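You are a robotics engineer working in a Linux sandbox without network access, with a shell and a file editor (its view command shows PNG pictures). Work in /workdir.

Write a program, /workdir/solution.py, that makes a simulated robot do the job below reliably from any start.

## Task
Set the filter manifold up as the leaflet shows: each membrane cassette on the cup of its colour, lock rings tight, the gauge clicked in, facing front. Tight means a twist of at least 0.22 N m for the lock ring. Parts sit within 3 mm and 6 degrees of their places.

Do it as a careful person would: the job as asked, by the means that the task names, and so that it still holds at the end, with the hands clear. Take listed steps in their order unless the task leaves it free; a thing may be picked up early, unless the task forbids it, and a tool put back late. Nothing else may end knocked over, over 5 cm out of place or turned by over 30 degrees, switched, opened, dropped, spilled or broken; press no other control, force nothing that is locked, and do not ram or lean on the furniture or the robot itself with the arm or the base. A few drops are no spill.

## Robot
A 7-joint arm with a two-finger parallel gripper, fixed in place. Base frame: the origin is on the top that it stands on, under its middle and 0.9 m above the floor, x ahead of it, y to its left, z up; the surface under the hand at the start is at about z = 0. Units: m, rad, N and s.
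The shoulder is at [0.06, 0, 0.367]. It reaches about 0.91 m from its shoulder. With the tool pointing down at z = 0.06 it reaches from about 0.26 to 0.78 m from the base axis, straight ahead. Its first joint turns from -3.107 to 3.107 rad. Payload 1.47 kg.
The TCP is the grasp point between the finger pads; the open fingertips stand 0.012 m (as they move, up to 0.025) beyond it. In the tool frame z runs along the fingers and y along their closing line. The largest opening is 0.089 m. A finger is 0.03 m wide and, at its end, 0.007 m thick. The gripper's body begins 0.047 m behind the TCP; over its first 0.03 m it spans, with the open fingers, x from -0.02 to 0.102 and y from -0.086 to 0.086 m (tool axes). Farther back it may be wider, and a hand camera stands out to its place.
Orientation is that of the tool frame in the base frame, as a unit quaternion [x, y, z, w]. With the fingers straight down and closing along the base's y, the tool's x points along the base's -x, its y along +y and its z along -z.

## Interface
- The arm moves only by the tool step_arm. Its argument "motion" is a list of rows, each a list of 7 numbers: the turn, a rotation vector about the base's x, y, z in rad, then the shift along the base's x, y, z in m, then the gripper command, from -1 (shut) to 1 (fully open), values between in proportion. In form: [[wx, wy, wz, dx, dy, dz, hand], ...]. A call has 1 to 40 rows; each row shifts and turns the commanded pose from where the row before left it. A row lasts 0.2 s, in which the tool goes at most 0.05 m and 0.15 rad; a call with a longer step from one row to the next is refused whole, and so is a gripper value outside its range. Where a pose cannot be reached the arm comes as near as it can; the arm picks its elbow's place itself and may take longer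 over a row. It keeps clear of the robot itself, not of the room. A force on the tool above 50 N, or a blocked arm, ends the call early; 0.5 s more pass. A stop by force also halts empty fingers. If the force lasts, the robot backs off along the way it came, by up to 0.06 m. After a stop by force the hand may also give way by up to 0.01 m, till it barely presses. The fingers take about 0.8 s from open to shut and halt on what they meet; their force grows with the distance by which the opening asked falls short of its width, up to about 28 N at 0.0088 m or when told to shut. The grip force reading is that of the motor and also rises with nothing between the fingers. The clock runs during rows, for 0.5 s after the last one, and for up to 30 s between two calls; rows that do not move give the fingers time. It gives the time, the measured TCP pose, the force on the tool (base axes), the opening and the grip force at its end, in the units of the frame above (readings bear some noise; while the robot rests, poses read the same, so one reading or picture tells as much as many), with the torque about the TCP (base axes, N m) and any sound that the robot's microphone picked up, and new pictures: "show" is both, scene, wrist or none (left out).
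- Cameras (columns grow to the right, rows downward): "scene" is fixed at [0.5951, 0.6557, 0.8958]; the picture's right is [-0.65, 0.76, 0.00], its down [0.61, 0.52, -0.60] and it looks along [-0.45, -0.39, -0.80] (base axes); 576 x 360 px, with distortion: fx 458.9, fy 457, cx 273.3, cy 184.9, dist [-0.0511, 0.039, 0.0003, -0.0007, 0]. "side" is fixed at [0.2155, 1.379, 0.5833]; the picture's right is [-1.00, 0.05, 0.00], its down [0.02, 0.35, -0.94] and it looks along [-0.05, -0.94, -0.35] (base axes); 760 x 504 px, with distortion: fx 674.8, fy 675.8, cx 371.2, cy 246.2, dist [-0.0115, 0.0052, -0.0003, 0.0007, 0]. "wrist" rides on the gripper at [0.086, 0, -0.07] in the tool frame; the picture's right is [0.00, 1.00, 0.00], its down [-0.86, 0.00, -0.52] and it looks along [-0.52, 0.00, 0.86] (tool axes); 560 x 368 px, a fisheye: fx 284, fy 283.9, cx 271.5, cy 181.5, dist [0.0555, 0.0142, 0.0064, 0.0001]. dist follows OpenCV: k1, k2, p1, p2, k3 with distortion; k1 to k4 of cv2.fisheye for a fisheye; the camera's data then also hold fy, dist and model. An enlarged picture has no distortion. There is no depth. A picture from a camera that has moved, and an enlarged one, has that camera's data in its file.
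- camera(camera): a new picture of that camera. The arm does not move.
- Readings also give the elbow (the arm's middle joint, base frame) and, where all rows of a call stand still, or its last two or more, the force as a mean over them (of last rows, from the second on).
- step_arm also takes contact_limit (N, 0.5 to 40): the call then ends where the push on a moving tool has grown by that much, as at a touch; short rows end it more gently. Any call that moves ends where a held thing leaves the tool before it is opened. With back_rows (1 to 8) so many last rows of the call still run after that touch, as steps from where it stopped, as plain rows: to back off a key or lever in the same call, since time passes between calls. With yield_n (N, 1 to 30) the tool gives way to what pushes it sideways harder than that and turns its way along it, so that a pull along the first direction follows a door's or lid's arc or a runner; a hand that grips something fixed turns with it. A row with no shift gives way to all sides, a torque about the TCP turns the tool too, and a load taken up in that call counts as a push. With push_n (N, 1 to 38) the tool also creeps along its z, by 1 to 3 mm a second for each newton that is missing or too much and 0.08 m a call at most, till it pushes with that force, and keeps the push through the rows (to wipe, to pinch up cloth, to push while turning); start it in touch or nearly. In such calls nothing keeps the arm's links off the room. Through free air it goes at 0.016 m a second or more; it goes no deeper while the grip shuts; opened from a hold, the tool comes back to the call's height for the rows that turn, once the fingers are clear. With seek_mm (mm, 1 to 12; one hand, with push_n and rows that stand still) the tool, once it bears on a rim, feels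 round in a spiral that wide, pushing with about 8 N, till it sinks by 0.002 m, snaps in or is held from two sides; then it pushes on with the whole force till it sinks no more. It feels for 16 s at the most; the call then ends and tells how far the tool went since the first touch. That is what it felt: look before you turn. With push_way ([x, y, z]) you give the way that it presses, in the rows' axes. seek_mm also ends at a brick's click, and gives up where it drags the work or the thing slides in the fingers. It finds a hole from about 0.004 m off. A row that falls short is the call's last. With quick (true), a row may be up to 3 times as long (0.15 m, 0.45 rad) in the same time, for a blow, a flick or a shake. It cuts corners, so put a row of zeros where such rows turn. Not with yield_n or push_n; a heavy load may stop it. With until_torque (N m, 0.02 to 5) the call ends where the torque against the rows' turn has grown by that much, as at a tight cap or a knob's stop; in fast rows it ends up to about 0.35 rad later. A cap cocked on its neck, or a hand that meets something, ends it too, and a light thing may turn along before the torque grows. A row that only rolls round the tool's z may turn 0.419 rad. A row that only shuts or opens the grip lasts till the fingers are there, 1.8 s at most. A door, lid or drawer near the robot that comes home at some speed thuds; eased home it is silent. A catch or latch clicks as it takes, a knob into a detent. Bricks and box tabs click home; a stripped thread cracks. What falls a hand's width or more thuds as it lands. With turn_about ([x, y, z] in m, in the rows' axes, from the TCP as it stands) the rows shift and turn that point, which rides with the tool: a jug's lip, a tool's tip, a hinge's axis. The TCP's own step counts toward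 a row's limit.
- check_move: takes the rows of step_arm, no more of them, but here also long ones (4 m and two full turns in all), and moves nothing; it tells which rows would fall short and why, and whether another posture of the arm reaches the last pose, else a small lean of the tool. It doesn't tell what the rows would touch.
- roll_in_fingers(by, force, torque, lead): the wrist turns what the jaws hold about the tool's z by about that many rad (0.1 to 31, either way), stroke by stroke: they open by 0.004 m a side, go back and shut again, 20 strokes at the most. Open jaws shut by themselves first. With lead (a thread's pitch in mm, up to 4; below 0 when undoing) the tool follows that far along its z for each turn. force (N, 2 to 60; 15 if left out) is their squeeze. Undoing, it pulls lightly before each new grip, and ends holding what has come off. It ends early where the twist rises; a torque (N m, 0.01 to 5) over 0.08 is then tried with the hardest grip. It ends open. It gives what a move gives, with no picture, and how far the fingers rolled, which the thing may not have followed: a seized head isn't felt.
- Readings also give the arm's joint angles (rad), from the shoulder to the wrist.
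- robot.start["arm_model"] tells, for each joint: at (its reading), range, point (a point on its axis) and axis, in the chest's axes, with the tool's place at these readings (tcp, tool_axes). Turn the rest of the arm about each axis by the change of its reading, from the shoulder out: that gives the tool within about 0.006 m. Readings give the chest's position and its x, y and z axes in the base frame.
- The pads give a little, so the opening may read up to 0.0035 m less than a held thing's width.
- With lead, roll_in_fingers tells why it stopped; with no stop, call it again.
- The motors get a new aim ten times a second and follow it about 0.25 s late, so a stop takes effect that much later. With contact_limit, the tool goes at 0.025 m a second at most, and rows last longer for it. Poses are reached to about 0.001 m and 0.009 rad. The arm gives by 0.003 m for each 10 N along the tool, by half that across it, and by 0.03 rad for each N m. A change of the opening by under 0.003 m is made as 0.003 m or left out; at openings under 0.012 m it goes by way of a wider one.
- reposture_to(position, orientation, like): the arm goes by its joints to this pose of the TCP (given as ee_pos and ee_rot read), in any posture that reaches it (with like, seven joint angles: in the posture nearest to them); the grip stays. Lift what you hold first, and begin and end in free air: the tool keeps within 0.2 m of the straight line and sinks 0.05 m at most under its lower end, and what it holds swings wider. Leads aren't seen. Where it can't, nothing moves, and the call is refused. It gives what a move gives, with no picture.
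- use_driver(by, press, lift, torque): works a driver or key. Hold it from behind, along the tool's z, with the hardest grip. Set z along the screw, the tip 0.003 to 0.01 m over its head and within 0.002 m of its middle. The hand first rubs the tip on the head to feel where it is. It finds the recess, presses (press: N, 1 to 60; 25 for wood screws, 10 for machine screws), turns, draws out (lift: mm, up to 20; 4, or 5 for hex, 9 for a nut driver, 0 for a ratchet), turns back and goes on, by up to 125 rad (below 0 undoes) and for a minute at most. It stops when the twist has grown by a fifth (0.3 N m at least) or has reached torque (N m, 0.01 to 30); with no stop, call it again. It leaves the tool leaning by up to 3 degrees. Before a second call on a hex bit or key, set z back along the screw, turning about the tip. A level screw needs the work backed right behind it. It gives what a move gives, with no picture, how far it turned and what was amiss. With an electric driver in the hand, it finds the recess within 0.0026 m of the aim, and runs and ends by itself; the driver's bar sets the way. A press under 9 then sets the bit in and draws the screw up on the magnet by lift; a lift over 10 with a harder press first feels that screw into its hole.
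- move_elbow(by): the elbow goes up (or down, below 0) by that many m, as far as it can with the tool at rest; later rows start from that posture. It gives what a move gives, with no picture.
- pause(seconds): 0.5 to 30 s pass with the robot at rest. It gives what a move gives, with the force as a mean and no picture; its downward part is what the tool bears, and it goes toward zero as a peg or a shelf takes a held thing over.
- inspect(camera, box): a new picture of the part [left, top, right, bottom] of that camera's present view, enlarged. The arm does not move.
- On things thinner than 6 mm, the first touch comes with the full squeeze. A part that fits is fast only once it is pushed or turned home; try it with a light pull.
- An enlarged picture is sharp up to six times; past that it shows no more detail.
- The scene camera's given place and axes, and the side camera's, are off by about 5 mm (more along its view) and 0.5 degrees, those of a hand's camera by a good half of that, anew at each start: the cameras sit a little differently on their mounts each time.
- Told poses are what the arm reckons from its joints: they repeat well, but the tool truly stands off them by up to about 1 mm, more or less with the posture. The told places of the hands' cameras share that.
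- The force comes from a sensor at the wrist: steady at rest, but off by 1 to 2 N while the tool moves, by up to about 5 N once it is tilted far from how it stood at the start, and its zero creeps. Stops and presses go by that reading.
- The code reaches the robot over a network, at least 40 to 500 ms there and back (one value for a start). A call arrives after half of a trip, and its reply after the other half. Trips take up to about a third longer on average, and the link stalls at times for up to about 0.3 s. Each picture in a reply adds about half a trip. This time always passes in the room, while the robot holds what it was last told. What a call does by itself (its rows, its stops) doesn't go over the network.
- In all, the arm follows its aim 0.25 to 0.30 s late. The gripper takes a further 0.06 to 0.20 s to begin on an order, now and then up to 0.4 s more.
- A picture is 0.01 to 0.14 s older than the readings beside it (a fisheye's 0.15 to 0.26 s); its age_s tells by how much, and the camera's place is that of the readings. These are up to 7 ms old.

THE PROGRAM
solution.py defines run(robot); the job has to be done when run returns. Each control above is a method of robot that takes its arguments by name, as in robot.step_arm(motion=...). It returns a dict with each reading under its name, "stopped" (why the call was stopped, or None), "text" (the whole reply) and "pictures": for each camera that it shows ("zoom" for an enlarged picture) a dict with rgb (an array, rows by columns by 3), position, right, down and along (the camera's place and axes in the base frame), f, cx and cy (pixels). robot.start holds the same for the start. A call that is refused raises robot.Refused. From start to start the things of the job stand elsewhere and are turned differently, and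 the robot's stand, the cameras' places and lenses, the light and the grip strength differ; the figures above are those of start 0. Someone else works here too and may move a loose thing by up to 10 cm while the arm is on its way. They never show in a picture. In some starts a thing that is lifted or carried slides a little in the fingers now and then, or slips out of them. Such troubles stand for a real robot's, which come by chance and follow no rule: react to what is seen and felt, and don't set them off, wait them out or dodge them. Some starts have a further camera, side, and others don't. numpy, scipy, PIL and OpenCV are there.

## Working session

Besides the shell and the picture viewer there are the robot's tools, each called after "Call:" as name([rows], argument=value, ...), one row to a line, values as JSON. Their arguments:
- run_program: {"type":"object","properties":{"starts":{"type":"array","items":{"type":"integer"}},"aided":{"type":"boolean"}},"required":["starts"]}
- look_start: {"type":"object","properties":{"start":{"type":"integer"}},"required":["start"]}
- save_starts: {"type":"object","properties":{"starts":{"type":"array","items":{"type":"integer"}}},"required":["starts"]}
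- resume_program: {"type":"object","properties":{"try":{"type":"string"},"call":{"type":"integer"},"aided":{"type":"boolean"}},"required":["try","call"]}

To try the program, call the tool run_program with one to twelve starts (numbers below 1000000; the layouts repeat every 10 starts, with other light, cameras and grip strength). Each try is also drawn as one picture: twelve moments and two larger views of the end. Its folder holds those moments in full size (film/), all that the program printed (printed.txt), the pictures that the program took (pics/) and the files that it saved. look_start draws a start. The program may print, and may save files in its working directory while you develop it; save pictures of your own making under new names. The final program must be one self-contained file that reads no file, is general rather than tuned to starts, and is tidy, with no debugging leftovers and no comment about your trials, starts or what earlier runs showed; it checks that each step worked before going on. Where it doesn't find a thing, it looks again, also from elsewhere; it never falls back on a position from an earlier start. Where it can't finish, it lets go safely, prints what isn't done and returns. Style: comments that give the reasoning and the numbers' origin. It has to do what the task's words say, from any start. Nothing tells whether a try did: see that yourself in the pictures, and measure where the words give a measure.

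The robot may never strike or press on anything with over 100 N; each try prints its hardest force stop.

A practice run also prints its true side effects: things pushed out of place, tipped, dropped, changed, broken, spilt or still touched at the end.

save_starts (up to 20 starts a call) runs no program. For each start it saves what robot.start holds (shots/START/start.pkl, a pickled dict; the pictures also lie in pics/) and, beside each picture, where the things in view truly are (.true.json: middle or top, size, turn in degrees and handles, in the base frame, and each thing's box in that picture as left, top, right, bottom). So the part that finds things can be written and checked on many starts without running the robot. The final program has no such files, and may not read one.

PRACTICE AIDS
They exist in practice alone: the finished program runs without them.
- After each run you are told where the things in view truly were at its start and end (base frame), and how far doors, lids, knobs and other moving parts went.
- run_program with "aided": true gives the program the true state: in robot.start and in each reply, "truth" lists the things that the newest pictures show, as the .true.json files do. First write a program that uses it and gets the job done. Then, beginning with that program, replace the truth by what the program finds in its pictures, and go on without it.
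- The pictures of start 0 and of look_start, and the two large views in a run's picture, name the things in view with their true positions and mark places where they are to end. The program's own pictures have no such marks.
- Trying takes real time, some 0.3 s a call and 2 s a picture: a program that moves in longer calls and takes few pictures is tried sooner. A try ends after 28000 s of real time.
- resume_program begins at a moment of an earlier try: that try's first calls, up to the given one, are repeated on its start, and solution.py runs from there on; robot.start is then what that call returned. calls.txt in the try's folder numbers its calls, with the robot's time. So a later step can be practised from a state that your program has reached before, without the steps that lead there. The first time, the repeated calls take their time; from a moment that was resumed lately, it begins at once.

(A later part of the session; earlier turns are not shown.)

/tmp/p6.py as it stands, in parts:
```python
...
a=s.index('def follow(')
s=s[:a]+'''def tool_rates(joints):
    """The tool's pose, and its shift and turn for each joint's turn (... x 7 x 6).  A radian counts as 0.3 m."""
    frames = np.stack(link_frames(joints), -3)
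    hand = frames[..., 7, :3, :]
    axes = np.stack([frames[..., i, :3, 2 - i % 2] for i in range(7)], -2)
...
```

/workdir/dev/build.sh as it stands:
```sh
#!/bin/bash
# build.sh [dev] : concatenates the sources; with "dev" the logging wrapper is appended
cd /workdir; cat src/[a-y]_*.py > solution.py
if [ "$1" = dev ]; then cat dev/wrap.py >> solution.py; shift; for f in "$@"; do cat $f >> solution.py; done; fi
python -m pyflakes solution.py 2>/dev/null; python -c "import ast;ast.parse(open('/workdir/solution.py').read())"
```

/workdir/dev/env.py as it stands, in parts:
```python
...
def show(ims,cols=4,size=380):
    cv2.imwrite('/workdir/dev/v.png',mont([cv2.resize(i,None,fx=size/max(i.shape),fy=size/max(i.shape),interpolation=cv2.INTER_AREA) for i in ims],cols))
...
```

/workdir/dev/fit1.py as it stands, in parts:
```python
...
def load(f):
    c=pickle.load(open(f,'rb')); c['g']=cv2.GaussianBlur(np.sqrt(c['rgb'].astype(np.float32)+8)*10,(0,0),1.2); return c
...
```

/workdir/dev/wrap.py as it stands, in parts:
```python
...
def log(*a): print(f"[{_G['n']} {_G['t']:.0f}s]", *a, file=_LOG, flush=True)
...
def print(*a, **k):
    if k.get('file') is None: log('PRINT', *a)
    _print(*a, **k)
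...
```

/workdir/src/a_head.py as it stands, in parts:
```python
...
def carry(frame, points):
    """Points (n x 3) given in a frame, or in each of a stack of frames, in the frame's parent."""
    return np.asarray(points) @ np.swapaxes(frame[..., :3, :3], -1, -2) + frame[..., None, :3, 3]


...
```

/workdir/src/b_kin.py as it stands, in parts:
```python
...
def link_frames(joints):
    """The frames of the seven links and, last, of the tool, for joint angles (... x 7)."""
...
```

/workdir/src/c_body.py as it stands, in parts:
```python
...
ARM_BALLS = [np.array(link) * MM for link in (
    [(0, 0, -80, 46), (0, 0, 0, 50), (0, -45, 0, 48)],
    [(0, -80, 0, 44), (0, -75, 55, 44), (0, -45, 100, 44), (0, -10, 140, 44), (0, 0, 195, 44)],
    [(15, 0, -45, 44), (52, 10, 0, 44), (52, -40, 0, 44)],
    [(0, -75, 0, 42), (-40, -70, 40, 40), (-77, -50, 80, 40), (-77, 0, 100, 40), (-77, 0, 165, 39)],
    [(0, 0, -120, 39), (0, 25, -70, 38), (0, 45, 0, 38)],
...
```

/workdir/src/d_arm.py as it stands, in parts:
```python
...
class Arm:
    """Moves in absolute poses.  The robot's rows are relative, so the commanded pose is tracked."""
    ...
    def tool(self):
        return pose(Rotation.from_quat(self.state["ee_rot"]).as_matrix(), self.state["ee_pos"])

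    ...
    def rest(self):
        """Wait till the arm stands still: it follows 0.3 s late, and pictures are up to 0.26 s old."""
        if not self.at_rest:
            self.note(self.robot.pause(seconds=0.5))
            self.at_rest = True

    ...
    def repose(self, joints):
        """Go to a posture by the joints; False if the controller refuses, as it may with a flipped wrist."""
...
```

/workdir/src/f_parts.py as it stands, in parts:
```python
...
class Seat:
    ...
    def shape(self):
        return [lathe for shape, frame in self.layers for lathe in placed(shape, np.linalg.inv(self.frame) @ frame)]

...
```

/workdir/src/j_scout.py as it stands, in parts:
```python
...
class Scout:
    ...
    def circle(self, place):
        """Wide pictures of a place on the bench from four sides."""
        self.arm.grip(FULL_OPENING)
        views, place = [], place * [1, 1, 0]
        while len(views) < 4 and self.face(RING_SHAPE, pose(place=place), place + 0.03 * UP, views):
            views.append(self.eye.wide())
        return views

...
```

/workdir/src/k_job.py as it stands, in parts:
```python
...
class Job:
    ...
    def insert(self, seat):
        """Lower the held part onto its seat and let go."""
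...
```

View /workdir/dev/v.png

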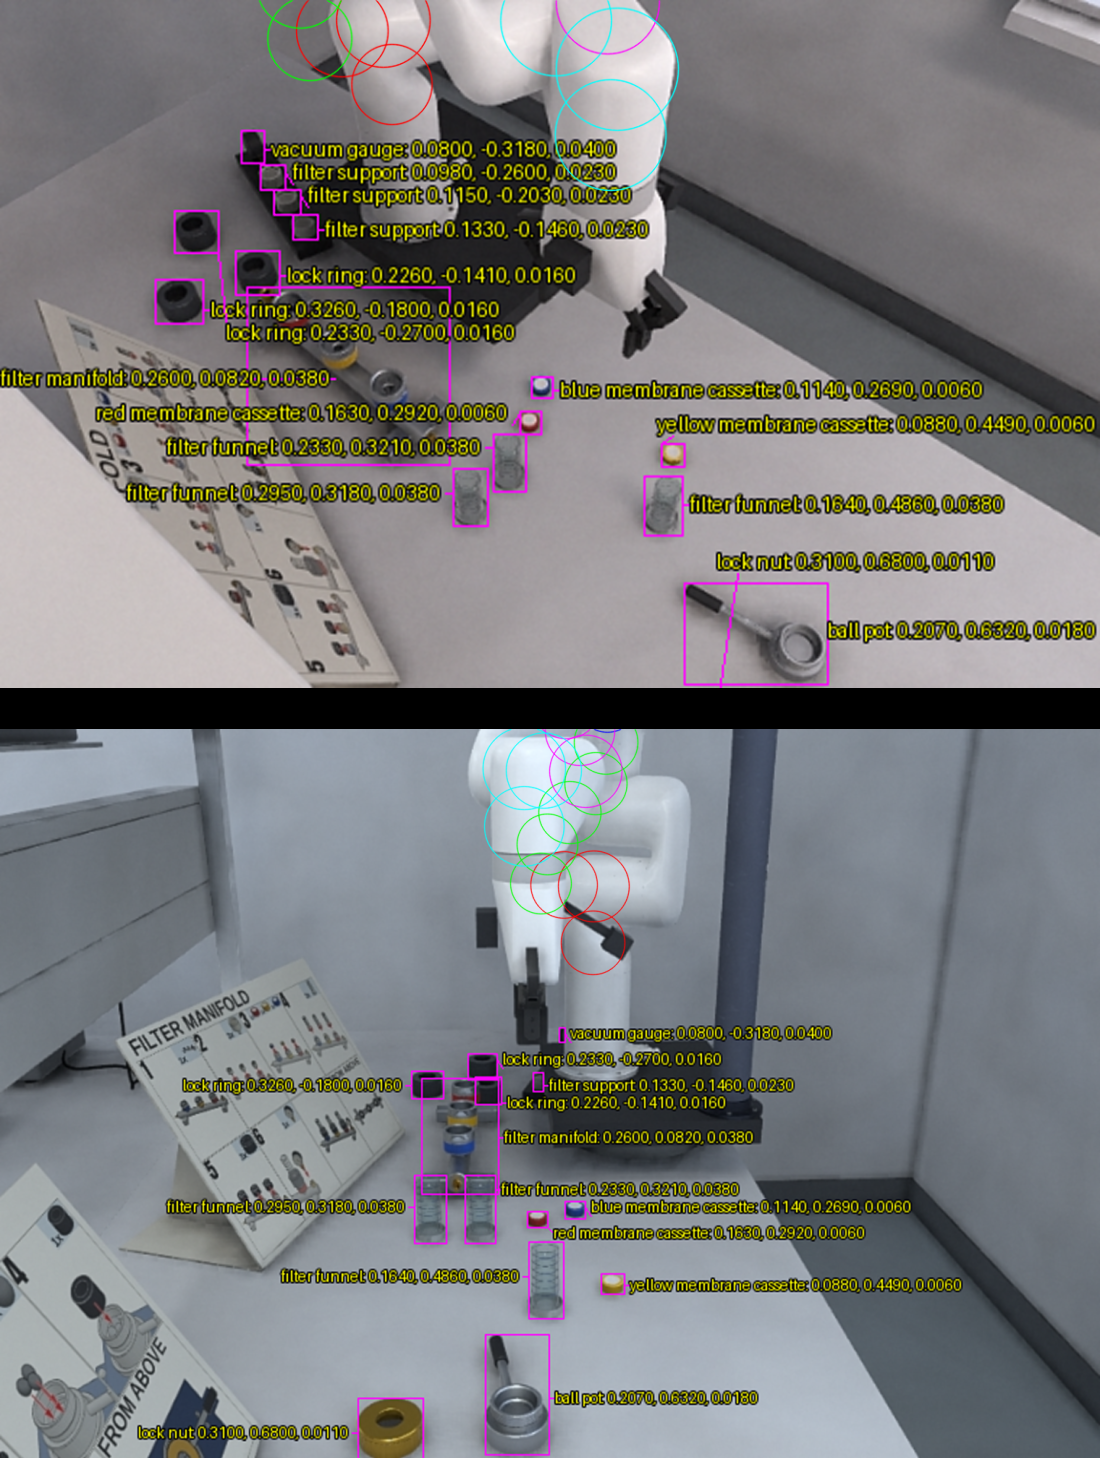

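```bash
cd /workdir; cat > dev/x1.py <<'E'
def J(a): return np.round(a,2).tolist()
def experiment(robot):
    arm = Arm(robot); out=[]
    for q in ([1.5,0.2,0,2.2,0,0.9,0],[1.57,0.9,0,1.0,0,-0.4,0],[1.57,0.9,0,1.0,1.57,-0.4,0],[1.57,1.1,1.57,1.2,0,0,0],[1.57,1.1,-1.57,1.2,0,0.5,0],[1.2,1.2,0,0.2,0,0,0],[1.2,1.3,0,0.2,1.57,0,1.57]):
        q=np.array(q,float)
        ok=arm.repose(q); arm.rest(); log(J(q),ok,J(arm.joints),arm.tool[:3,3])
        if ok: out.append((arm.joints,[robot.camera(camera=c)['pictures'][c] for c in ('scene','side')]))
    pickle.dump(out,open('arm.pkl','wb'))
E
cat > dev/t.py <<'E'
exec(open('/workdir/dev/env.py').read())
for q in ([1.5,0.2,0,2.2,0,0.9,0],[1.57,0.9,0,1.0,0,-0.4,0],[1.57,0.9,0,1.0,1.57,-0.4,0],[1.57,1.1,1.57,1.2,0,0,0],[1.57,1.1,-1.57,1.2,0,0.5,0],[1.2,1.2,0,0.2,0,0,0],[1.2,1.3,0,0.2,1.57,0,1.57]):
    f=link_frames(np.array(q,float)); print(f[3][:3,3],f[5][:3,3],f[-1][:3,3])
E
python dev/t.py
```

```text
[0.0678 0.1094 0.6437] [0.0882 0.3972 0.4435] [0.0907 0.4332 0.1878]
[0.0602 0.2621 0.508 ] [0.0605 0.6113 0.4706] [0.0607 0.8521 0.5639]
[0.0602 0.2621 0.508 ] [0.0605 0.6113 0.4706] [0.2267 0.7983 0.4068]
[0.0077 0.2612 0.4999] [-0.2833  0.4365  0.5887] [-0.4857  0.5796  0.6613]
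[0.1127 0.2611 0.4999] [0.404  0.436  0.5887] [0.6586 0.4747 0.6083]
[0.1658 0.2723 0.4242] [0.2834 0.5746 0.5588] [0.3668 0.7892 0.6757]
[0.1674 0.2762 0.3948] [0.2892 0.5895 0.4963] [0.4492 0.7914 0.5138]
```

```bash
cd /workdir; cat > dev/x1.py <<'E'
def J(a): return np.round(a,2).tolist()
QS=([1.5,0.2,0,2.2,0,0.9,0],[1.57,1.2,0,0.6,0,-0.2,0],[1.57,1.35,-1.57,2.0,0,1.0,0],[1.57,1.35,-1.57,2.0,1.57,0.8,0],[1.57,1.35,-1.57,2.0,-1.57,0.8,0],[2.0,1.35,-1.57,1.2,0,0.,0],[1.57,1.2,0,0.6,1.57,-0.2,0],[0.3,0.3,0,2.4,0,0.9,0])
def experiment(robot):
    arm = Arm(robot); out=[]
    for q in QS:
        q=np.array(q,float)
        if q[0]<1: arm.repose(np.array(QS[0]))
        ok=arm.repose(q); arm.rest(); log(J(q),ok,J(arm.joints),arm.tool[:3,3]*1000)
        if ok: out.append((arm.joints,[robot.camera(camera=c)['pictures'][c] for c in ('scene','side')]))
    pickle.dump(out,open('arm.pkl','wb'))
E
cat > dev/t.py <<'E'
exec(open('/workdir/dev/env.py').read()); exec(open('/workdir/dev/x1.py').read())
for q in QS:
    f=link_frames(np.array(q,float)); print(f[3][:3,3],f[5][:3,3],f[-1][:3,3])
E
python dev/t.py; dev/build.sh dev dev/x1.py
```

```text
[0.0678 0.1094 0.6437] [0.0882 0.3972 0.4435] [0.0907 0.4332 0.1878]
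[0.0602 0.2921 0.4242] [0.0605 0.6433 0.4219] [0.0607 0.8922 0.4907]
[0.1127 0.2859 0.4311] [0.4564 0.2153 0.4151] [ 0.5662 -0.0127  0.3638]
[0.1127 0.2859 0.4311] [0.4564 0.2153 0.4151] [0.6621 0.1503 0.2732]
[0.1127 0.2859 0.4311] [0.4564 0.2153 0.4151] [0.6622 0.096  0.5153]
[-0.0112  0.2818  0.4311] [0.1738 0.5772 0.4739] [0.2928 0.8037 0.5088]
[0.0602 0.2921 0.4242] [0.0605 0.6433 0.4219] [0.1842 0.864  0.3705]
[0.1906 0.0404 0.6314] [0.3974 0.1044 0.3549] [0.3582 0.0922 0.0999]
```

```bash
cd /workdir; sed -i 's/\[1.57,1.35,-1.57,2.0/[2.0,1.35,-1.57,2.0/g; s/\[0.3,0.3,0,2.4,0,0.9,0\]/[0.6,0.0,0,2.45,0,0.7,0]/' dev/x1.py; python dev/t.py; dev/build.sh dev dev/x1.py
```

```text
[0.0678 0.1094 0.6437] [0.0882 0.3972 0.4435] [0.0907 0.4332 0.1878]
[0.0602 0.2921 0.4242] [0.0605 0.6433 0.4219] [0.0607 0.8922 0.4907]
[-0.0112  0.2818  0.4311] [0.3305 0.361  0.4151] [0.5254 0.1995 0.3638]
[-0.0112  0.2818  0.4311] [0.3305 0.361  0.4151] [0.5446 0.3876 0.2732]
[-0.0112  0.2818  0.4311] [0.3305 0.361  0.4151] [0.5674 0.3383 0.5153]
[-0.0112  0.2818  0.4311] [0.1738 0.5772 0.4739] [0.2928 0.8037 0.5088]
[0.0602 0.2921 0.4242] [0.0605 0.6433 0.4219] [0.1842 0.864  0.3705]
[0.1033 0.0296 0.66  ] [0.3329 0.1867 0.4456] [0.3939 0.2284 0.1982]
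```

Call:
run_program(starts=[0], aided=true)

```text
start 0: the program ran to its end; ended at 5 s after 5 calls; force stops 0; side effects: none; picture: runs/041_start0/film.png
truly, at the start (base frame, m): filter manifold middle [0.26, 0.082, 0.038], turned -92.0 degrees; filter support middle [0.133, -0.146, 0.023], turned -107.0 degrees; blue membrane cassette middle [0.114, 0.269, 0.006], turned -69.0 degrees; filter funnel middle [0.233, 0.321, 0.038], turned -81.0 degrees; filter support middle [0.115, -0.203, 0.023], turned -107.0 degrees; yellow membrane cassette middle [0.088, 0.449, 0.006], turned -60.0 degrees; filter funnel middle [0.295, 0.318, 0.038], turned -108.0 degrees; filter support middle [0.098, -0.26, 0.023], turned -107.0 degrees; red membrane cassette middle [0.163, 0.292, 0.006], turned -80.0 degrees; filter funnel middle [0.164, 0.486, 0.038], turned -94.0 degrees; lock ring middle [0.226, -0.141, 0.016], turned -69.0 degrees; lock ring middle [0.326, -0.18, 0.016], turned -124.0 degrees; lock ring middle [0.233, -0.27, 0.016], turned -58.0 degrees; vacuum gauge middle [0.08, -0.318, 0.04], turned -107.0 degrees; ball pot middle [0.207, 0.632, 0.018], turned -82.0 degrees; lock nut middle [0.31, 0.68, 0.011], turned -90.0 degrees
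truly, at the end (base frame, m): filter manifold middle [0.26, 0.082, 0.038], turned -92.0 degrees; filter support middle [0.133, -0.146, 0.023], turned -107.0 degrees; blue membrane cassette middle [0.114, 0.269, 0.006], turned -69.0 degrees; filter funnel middle [0.233, 0.321, 0.038], turned -81.0 degrees; filter support middle [0.115, -0.203, 0.023], turned -107.0 degrees; yellow membrane cassette middle [0.088, 0.449, 0.006], turned -60.0 degrees; filter funnel middle [0.295, 0.318, 0.038], turned -108.0 degrees; filter support middle [0.098, -0.26, 0.023], turned -107.0 degrees; red membrane cassette middle [0.163, 0.292, 0.006], turned -80.0 degrees; filter funnel middle [0.164, 0.486, 0.038], turned -94.0 degrees; lock ring middle [0.226, -0.141, 0.016], turned -69.0 degrees; lock ring middle [0.326, -0.18, 0.016], turned -124.0 degrees; lock ring middle [0.233, -0.27, 0.016], turned -58.0 degrees; vacuum gauge middle [0.08, -0.318, 0.04], turned -107.0 degrees; ball pot middle [0.207, 0.632, 0.018], turned -82.0 degrees; lock nut middle [0.31, 0.68, 0.011], turned -90.0 degrees
s, 2).tolist(), np.round(k['like'], 2).tolist()) if 'like' in k else ''); raise
                                                 ^^^^^^^^^^^^^
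AttributeError: 'NoneType' object has no attribute 'arm'
```

```bash
cd /workdir; head -5 runs/041_start0/log.txt | cut -c1-200; sed -i 's/arm = Arm(robot); out=\[\]/arm = Job(robot).arm; out=[]/; s/ok=arm.repose(q);/ok=arm.pass_through(q);/; s/arm.repose(np.array(QS\[0\]))/arm.pass_through(np.array(QS[0]))/' dev/x1.py; dev/build.sh dev dev/x1.py
```

```text
[2 4s] [1.5, 0.2, 0.0, 2.2, 0.0, 0.9, 0.0] True [1.46, 0.2, 0.05, 2.2, -0.01, 0.9, 0.01] [ 90.9 433.1 188.1]
[5 4s] Traceback (most recent call last):
  File "solution.py", line 2270, in call
    try: r = f(**k)
             ~^^^^^
```

Call:
run_program(starts=[0], aided=true)

```text
start 0: the program ran to its end; ended at 53 s after 43 calls; force stops 0; side effects: none; picture: runs/042_start0/film.png
truly, at the start (base frame, m): filter manifold middle [0.26, 0.082, 0.038], turned -92.0 degrees; filter support middle [0.133, -0.146, 0.023], turned -107.0 degrees; blue membrane cassette middle [0.114, 0.269, 0.006], turned -69.0 degrees; filter funnel middle [0.233, 0.321, 0.038], turned -81.0 degrees; filter support middle [0.115, -0.203, 0.023], turned -107.0 degrees; yellow membrane cassette middle [0.088, 0.449, 0.006], turned -60.0 degrees; filter funnel middle [0.295, 0.318, 0.038], turned -108.0 degrees; filter support middle [0.098, -0.26, 0.023], turned -107.0 degrees; red membrane cassette middle [0.163, 0.292, 0.006], turned -80.0 degrees; filter funnel middle [0.164, 0.486, 0.038], turned -94.0 degrees; lock ring middle [0.226, -0.141, 0.016], turned -69.0 degrees; lock ring middle [0.326, -0.18, 0.016], turned -124.0 degrees; lock ring middle [0.233, -0.27, 0.016], turned -58.0 degrees; vacuum gauge middle [0.08, -0.318, 0.04], turned -107.0 degrees; ball pot middle [0.207, 0.632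, 0.018], turned -82.0 degrees; lock nut middle [0.31, 0.68, 0.011], turned -90.0 degrees
truly, at the end (base frame, m): filter manifold middle [0.26, 0.082, 0.038], turned -92.0 degrees; filter support middle [0.133, -0.146, 0.023], turned -107.0 degrees; blue membrane cassette middle [0.114, 0.269, 0.006], turned -69.0 degrees; filter funnel middle [0.233, 0.321, 0.038], turned -81.0 degrees; filter support middle [0.115, -0.203, 0.023], turned -107.0 degrees; yellow membrane cassette middle [0.088, 0.449, 0.006], turned -60.0 degrees; filter funnel middle [0.295, 0.318, 0.038], turned -108.0 degrees; filter support middle [0.098, -0.26, 0.023], turned -107.0 degrees; red membrane cassette middle [0.163, 0.292, 0.006], turned -80.0 degrees; filter funnel middle [0.164, 0.486, 0.038], turned -94.0 degrees; lock ring middle [0.226, -0.141, 0.016], turned -69.0 degrees; lock ring middle [0.326, -0.18, 0.016], turned -124.0 degrees; lock ring middle [0.233, -0.27, 0.016], turned -58.0 degrees; vacuum gauge middle [0.08, -0.318, 0.04], turned -107.0 degrees; filter manifold leaflet middle [0.506, 0.166, 0.133], turned -108.0 degrees
```

```bash
cd /workdir; cut -c1-220 runs/042_start0/log.txt
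```

```text
[3 5s] [1.5, 0.2, 0.0, 2.2, 0.0, 0.9, 0.0] True [1.48, 0.2, 0.03, 2.2, -0.0, 0.9, 0.0] [ 90.8 433.4 187.6]
[7 7s] REFUSED reposture_to it found no way there; nothing moved ([1.51, 0.7, 0.03, 1.39, -0.03, 0.36, 0.02], [1.57, 1.2, 0.0, 0.6, 0.0, -0.2, 0.0])
[10 12s] [1.57, 1.2, 0.0, 0.6, 0.0, -0.2, 0.0] True [1.57, 1.2, -0.01, 0.6, -0.04, -0.2, 0.05] [ 60.8 892.5 490.5]
[15 17s] [2.0, 1.35, -1.57, 2.0, 0.0, 1.0, 0.0] True [2.0, 1.32, -1.56, 2.0, -0.04, 1.0, 0.03] [525.2 199.4 364. ]
[20 23s] [2.0, 1.35, -1.57, 2.0, 1.57, 0.8, 0.0] True [2.0, 1.28, -1.53, 2.0, 1.52, 0.74, -0.0] [544.9 387.1 273.6]
[25 30s] [2.0, 1.35, -1.57, 2.0, -1.57, 0.8, 0.0] True [2.0, 1.33, -1.56, 2.0, -1.59, 0.82, 0.0] [567.5 338.2 515.5]
[30 37s] [2.0, 1.35, -1.57, 1.2, 0.0, 0.0, 0.0] True [2.0, 1.35, -1.57, 1.2, -0.02, -0.0, 0.02] [293.  803.  508.9]
[35 43s] [1.57, 1.2, 0.0, 0.6, 1.57, -0.2, 0.0] True [1.55, 1.2, 0.07, 0.6, 1.52, -0.22, -0.01] [184.8 863.5 370.5]
[41 52s] [0.6, 0.0, 0.0, 2.45, 0.0, 0.7, 0.0] True [0.68, 0.0, -0.08, 2.45, 0.0, 0.7, 0.0] [393.5 229.2 198. ]
[43 52s] cpu 1.020984753 real 63.81892991065979
```

```bash
cd /workdir; cat > dev/armov.py <<'E'
exec(open('/workdir/dev/env.py').read())
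def ov(c,q,k=2):
    im=cv2.resize(c['rgb'][...,::-1].copy(),None,fx=k,fy=k,interpolation=cv2.INTER_CUBIC)
    R=np.array([c['right'],c['down'],c['along']]); p=np.array(c['position'])
    fr=link_frames(np.array(q)); cols=[(0,0,255),(0,255,0),(255,0,0),(0,160,255),(255,0,255),(255,255,0)]
    for f,b,col in zip(fr,ARM_BALLS,cols):
        for P,r in zip(carry(f,b[:,:3]),b[:,3]):
            l=R@(P-p); u=l[:2]/l[2]; u=u*(1+c['dist'][0]*(u@u)+c['dist'][1]*(u@u)**2)*c['f']+[c['cx'],c['cy']]
            cv2.circle(im,tuple(int(a*k) for a in u),int(r/l[2]*c['f']*k),col,1,cv2.LINE_AA)
    return im
D=pickle.load(open('/workdir/runs/042_start0/arm.pkl','rb'))
ims=[ov(D[int(a[0])][1][int(a[1])],D[int(a[0])][0]) for a in sys.argv[1:]]
ims=[i[:560,300:1220] if i.shape[1]>1200 else i[:560,116:1036] for i in ims]
show(ims,2,920)
E
python - <<'E'
import sys; sys.path.insert(0,'/workdir/dev'); from sub import sub
sub('c','''    [(0, 0, -80, 46), (0, 0, 0, 50), (0, -45, 0, 48)],
    [(0, -80, 0, 44), (0, -75, 55, 44), (0, -45, 100, 44), (0, -10, 140, 44), (0, 0, 195, 44)],''','''    [(0, 0, -80, 46), (0, 0, 0, 50), (0, 45, 0, 48)],
    [(0, 80, 0, 44), (0, 75, 55, 44), (0, 45, 100, 44), (0, 10, 140, 44), (0, 0, 195, 44)],''')
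sub('c','(0, 25, -70, 38), (0, 45, 0, 38)','(0, -25, -70, 38), (0, -45, 0, 38)')
E
python dev/armov.py 21 31 41 20 30 70
```

```text
(no output)
```

View /workdir/dev/v.png

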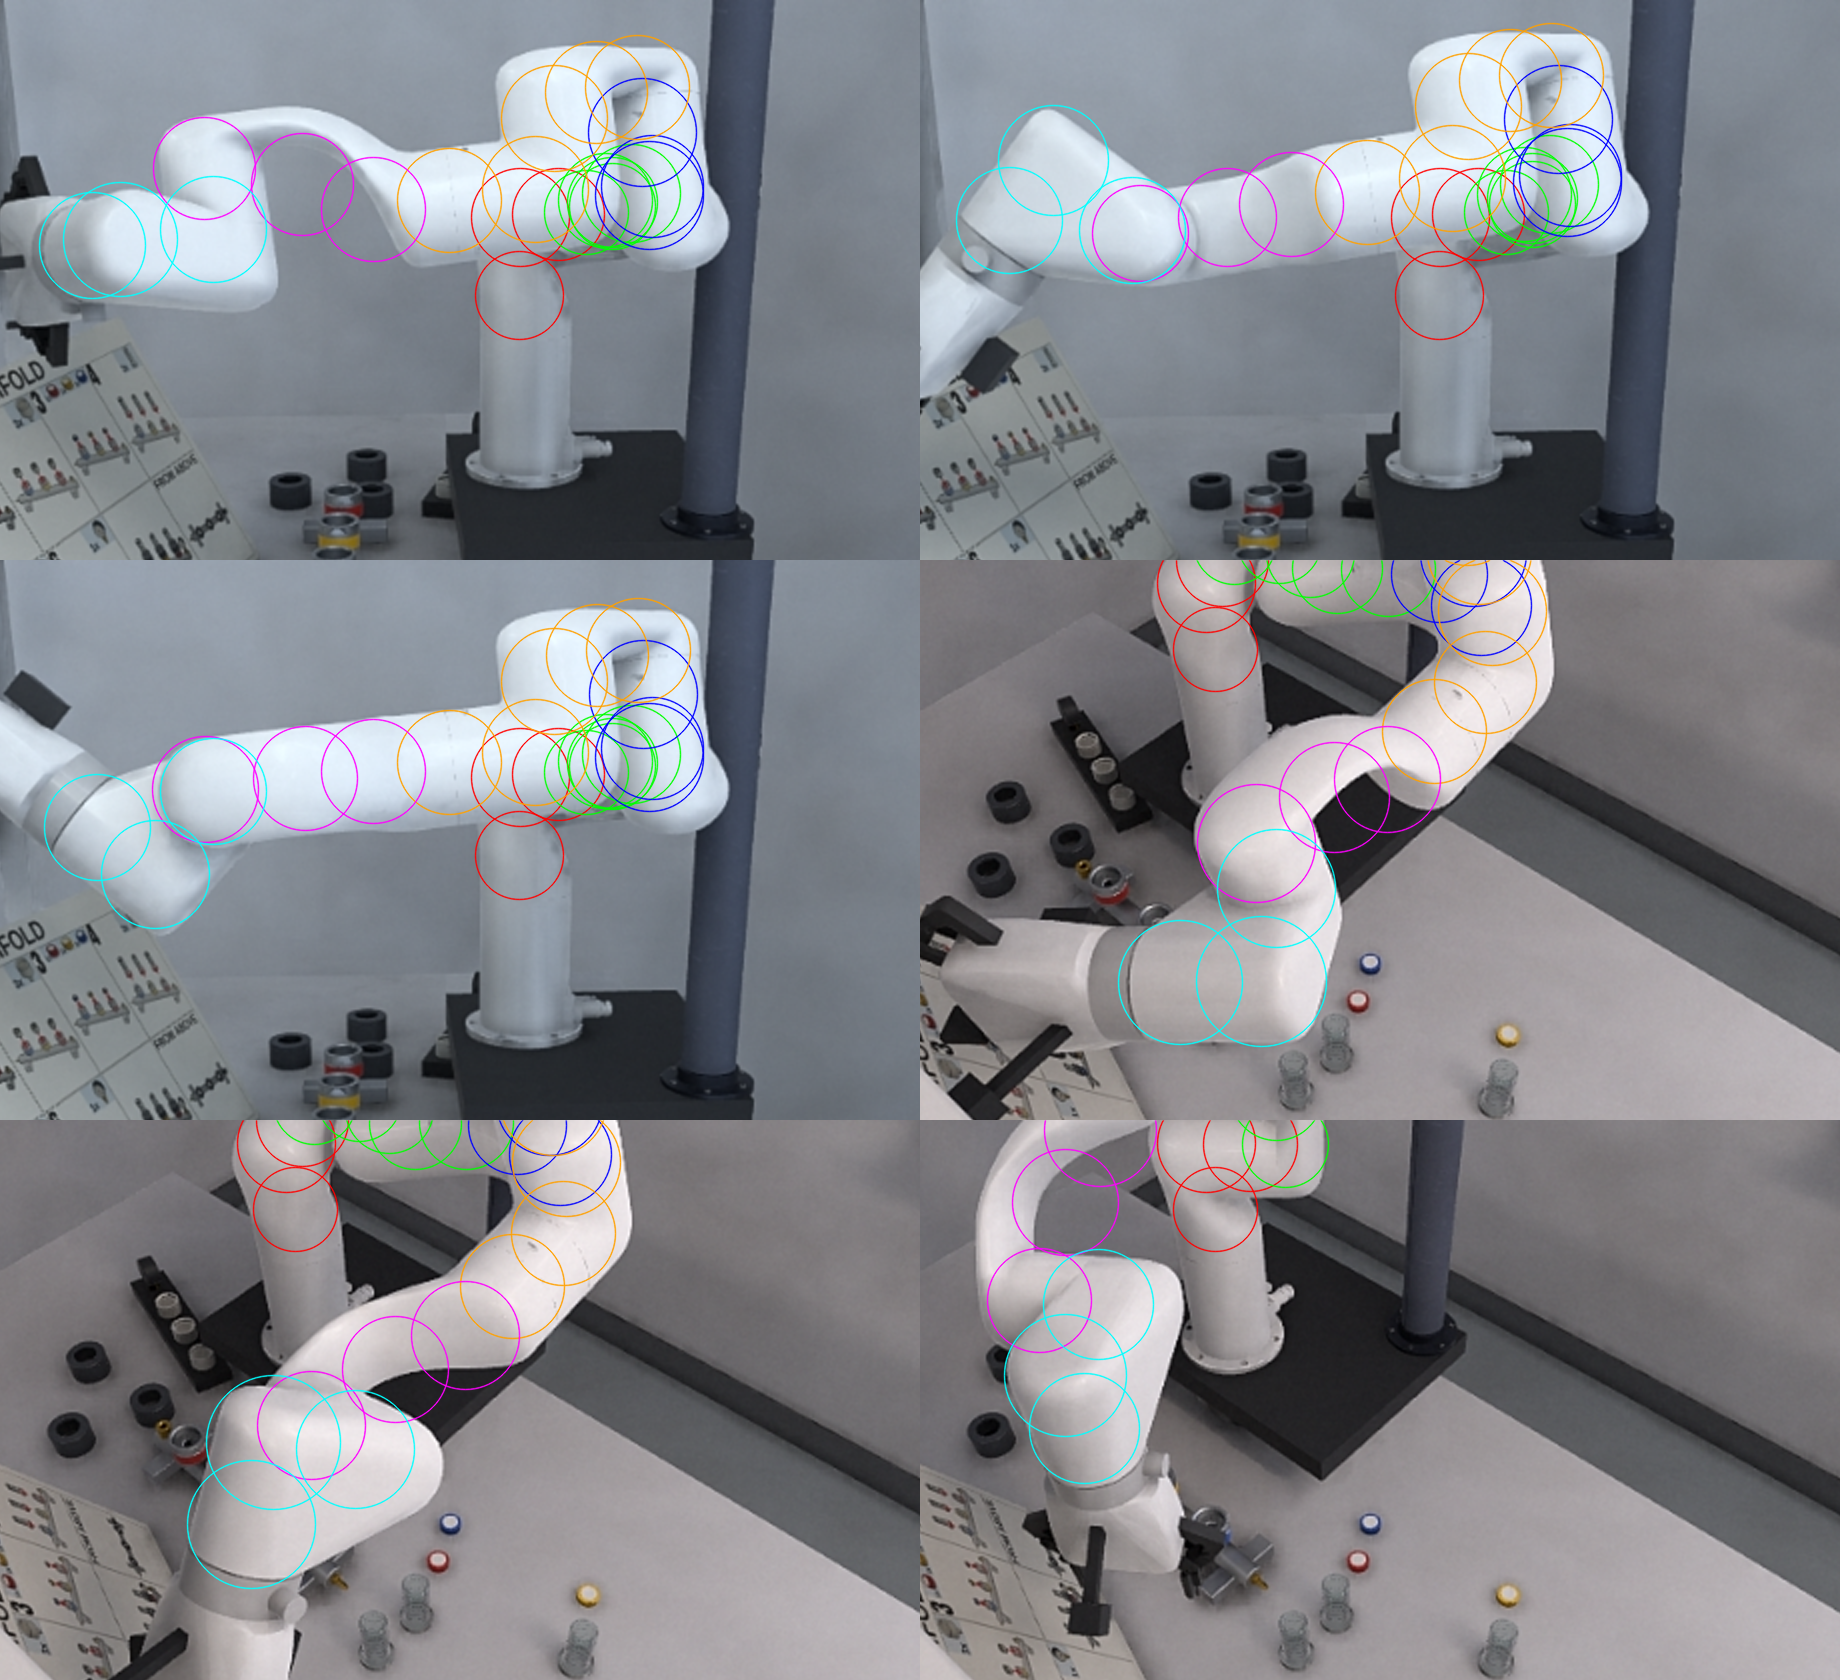

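```bash
cd /workdir; python dev/armov.py 01 71 51 11 00 50
```

```text
(no output)
```

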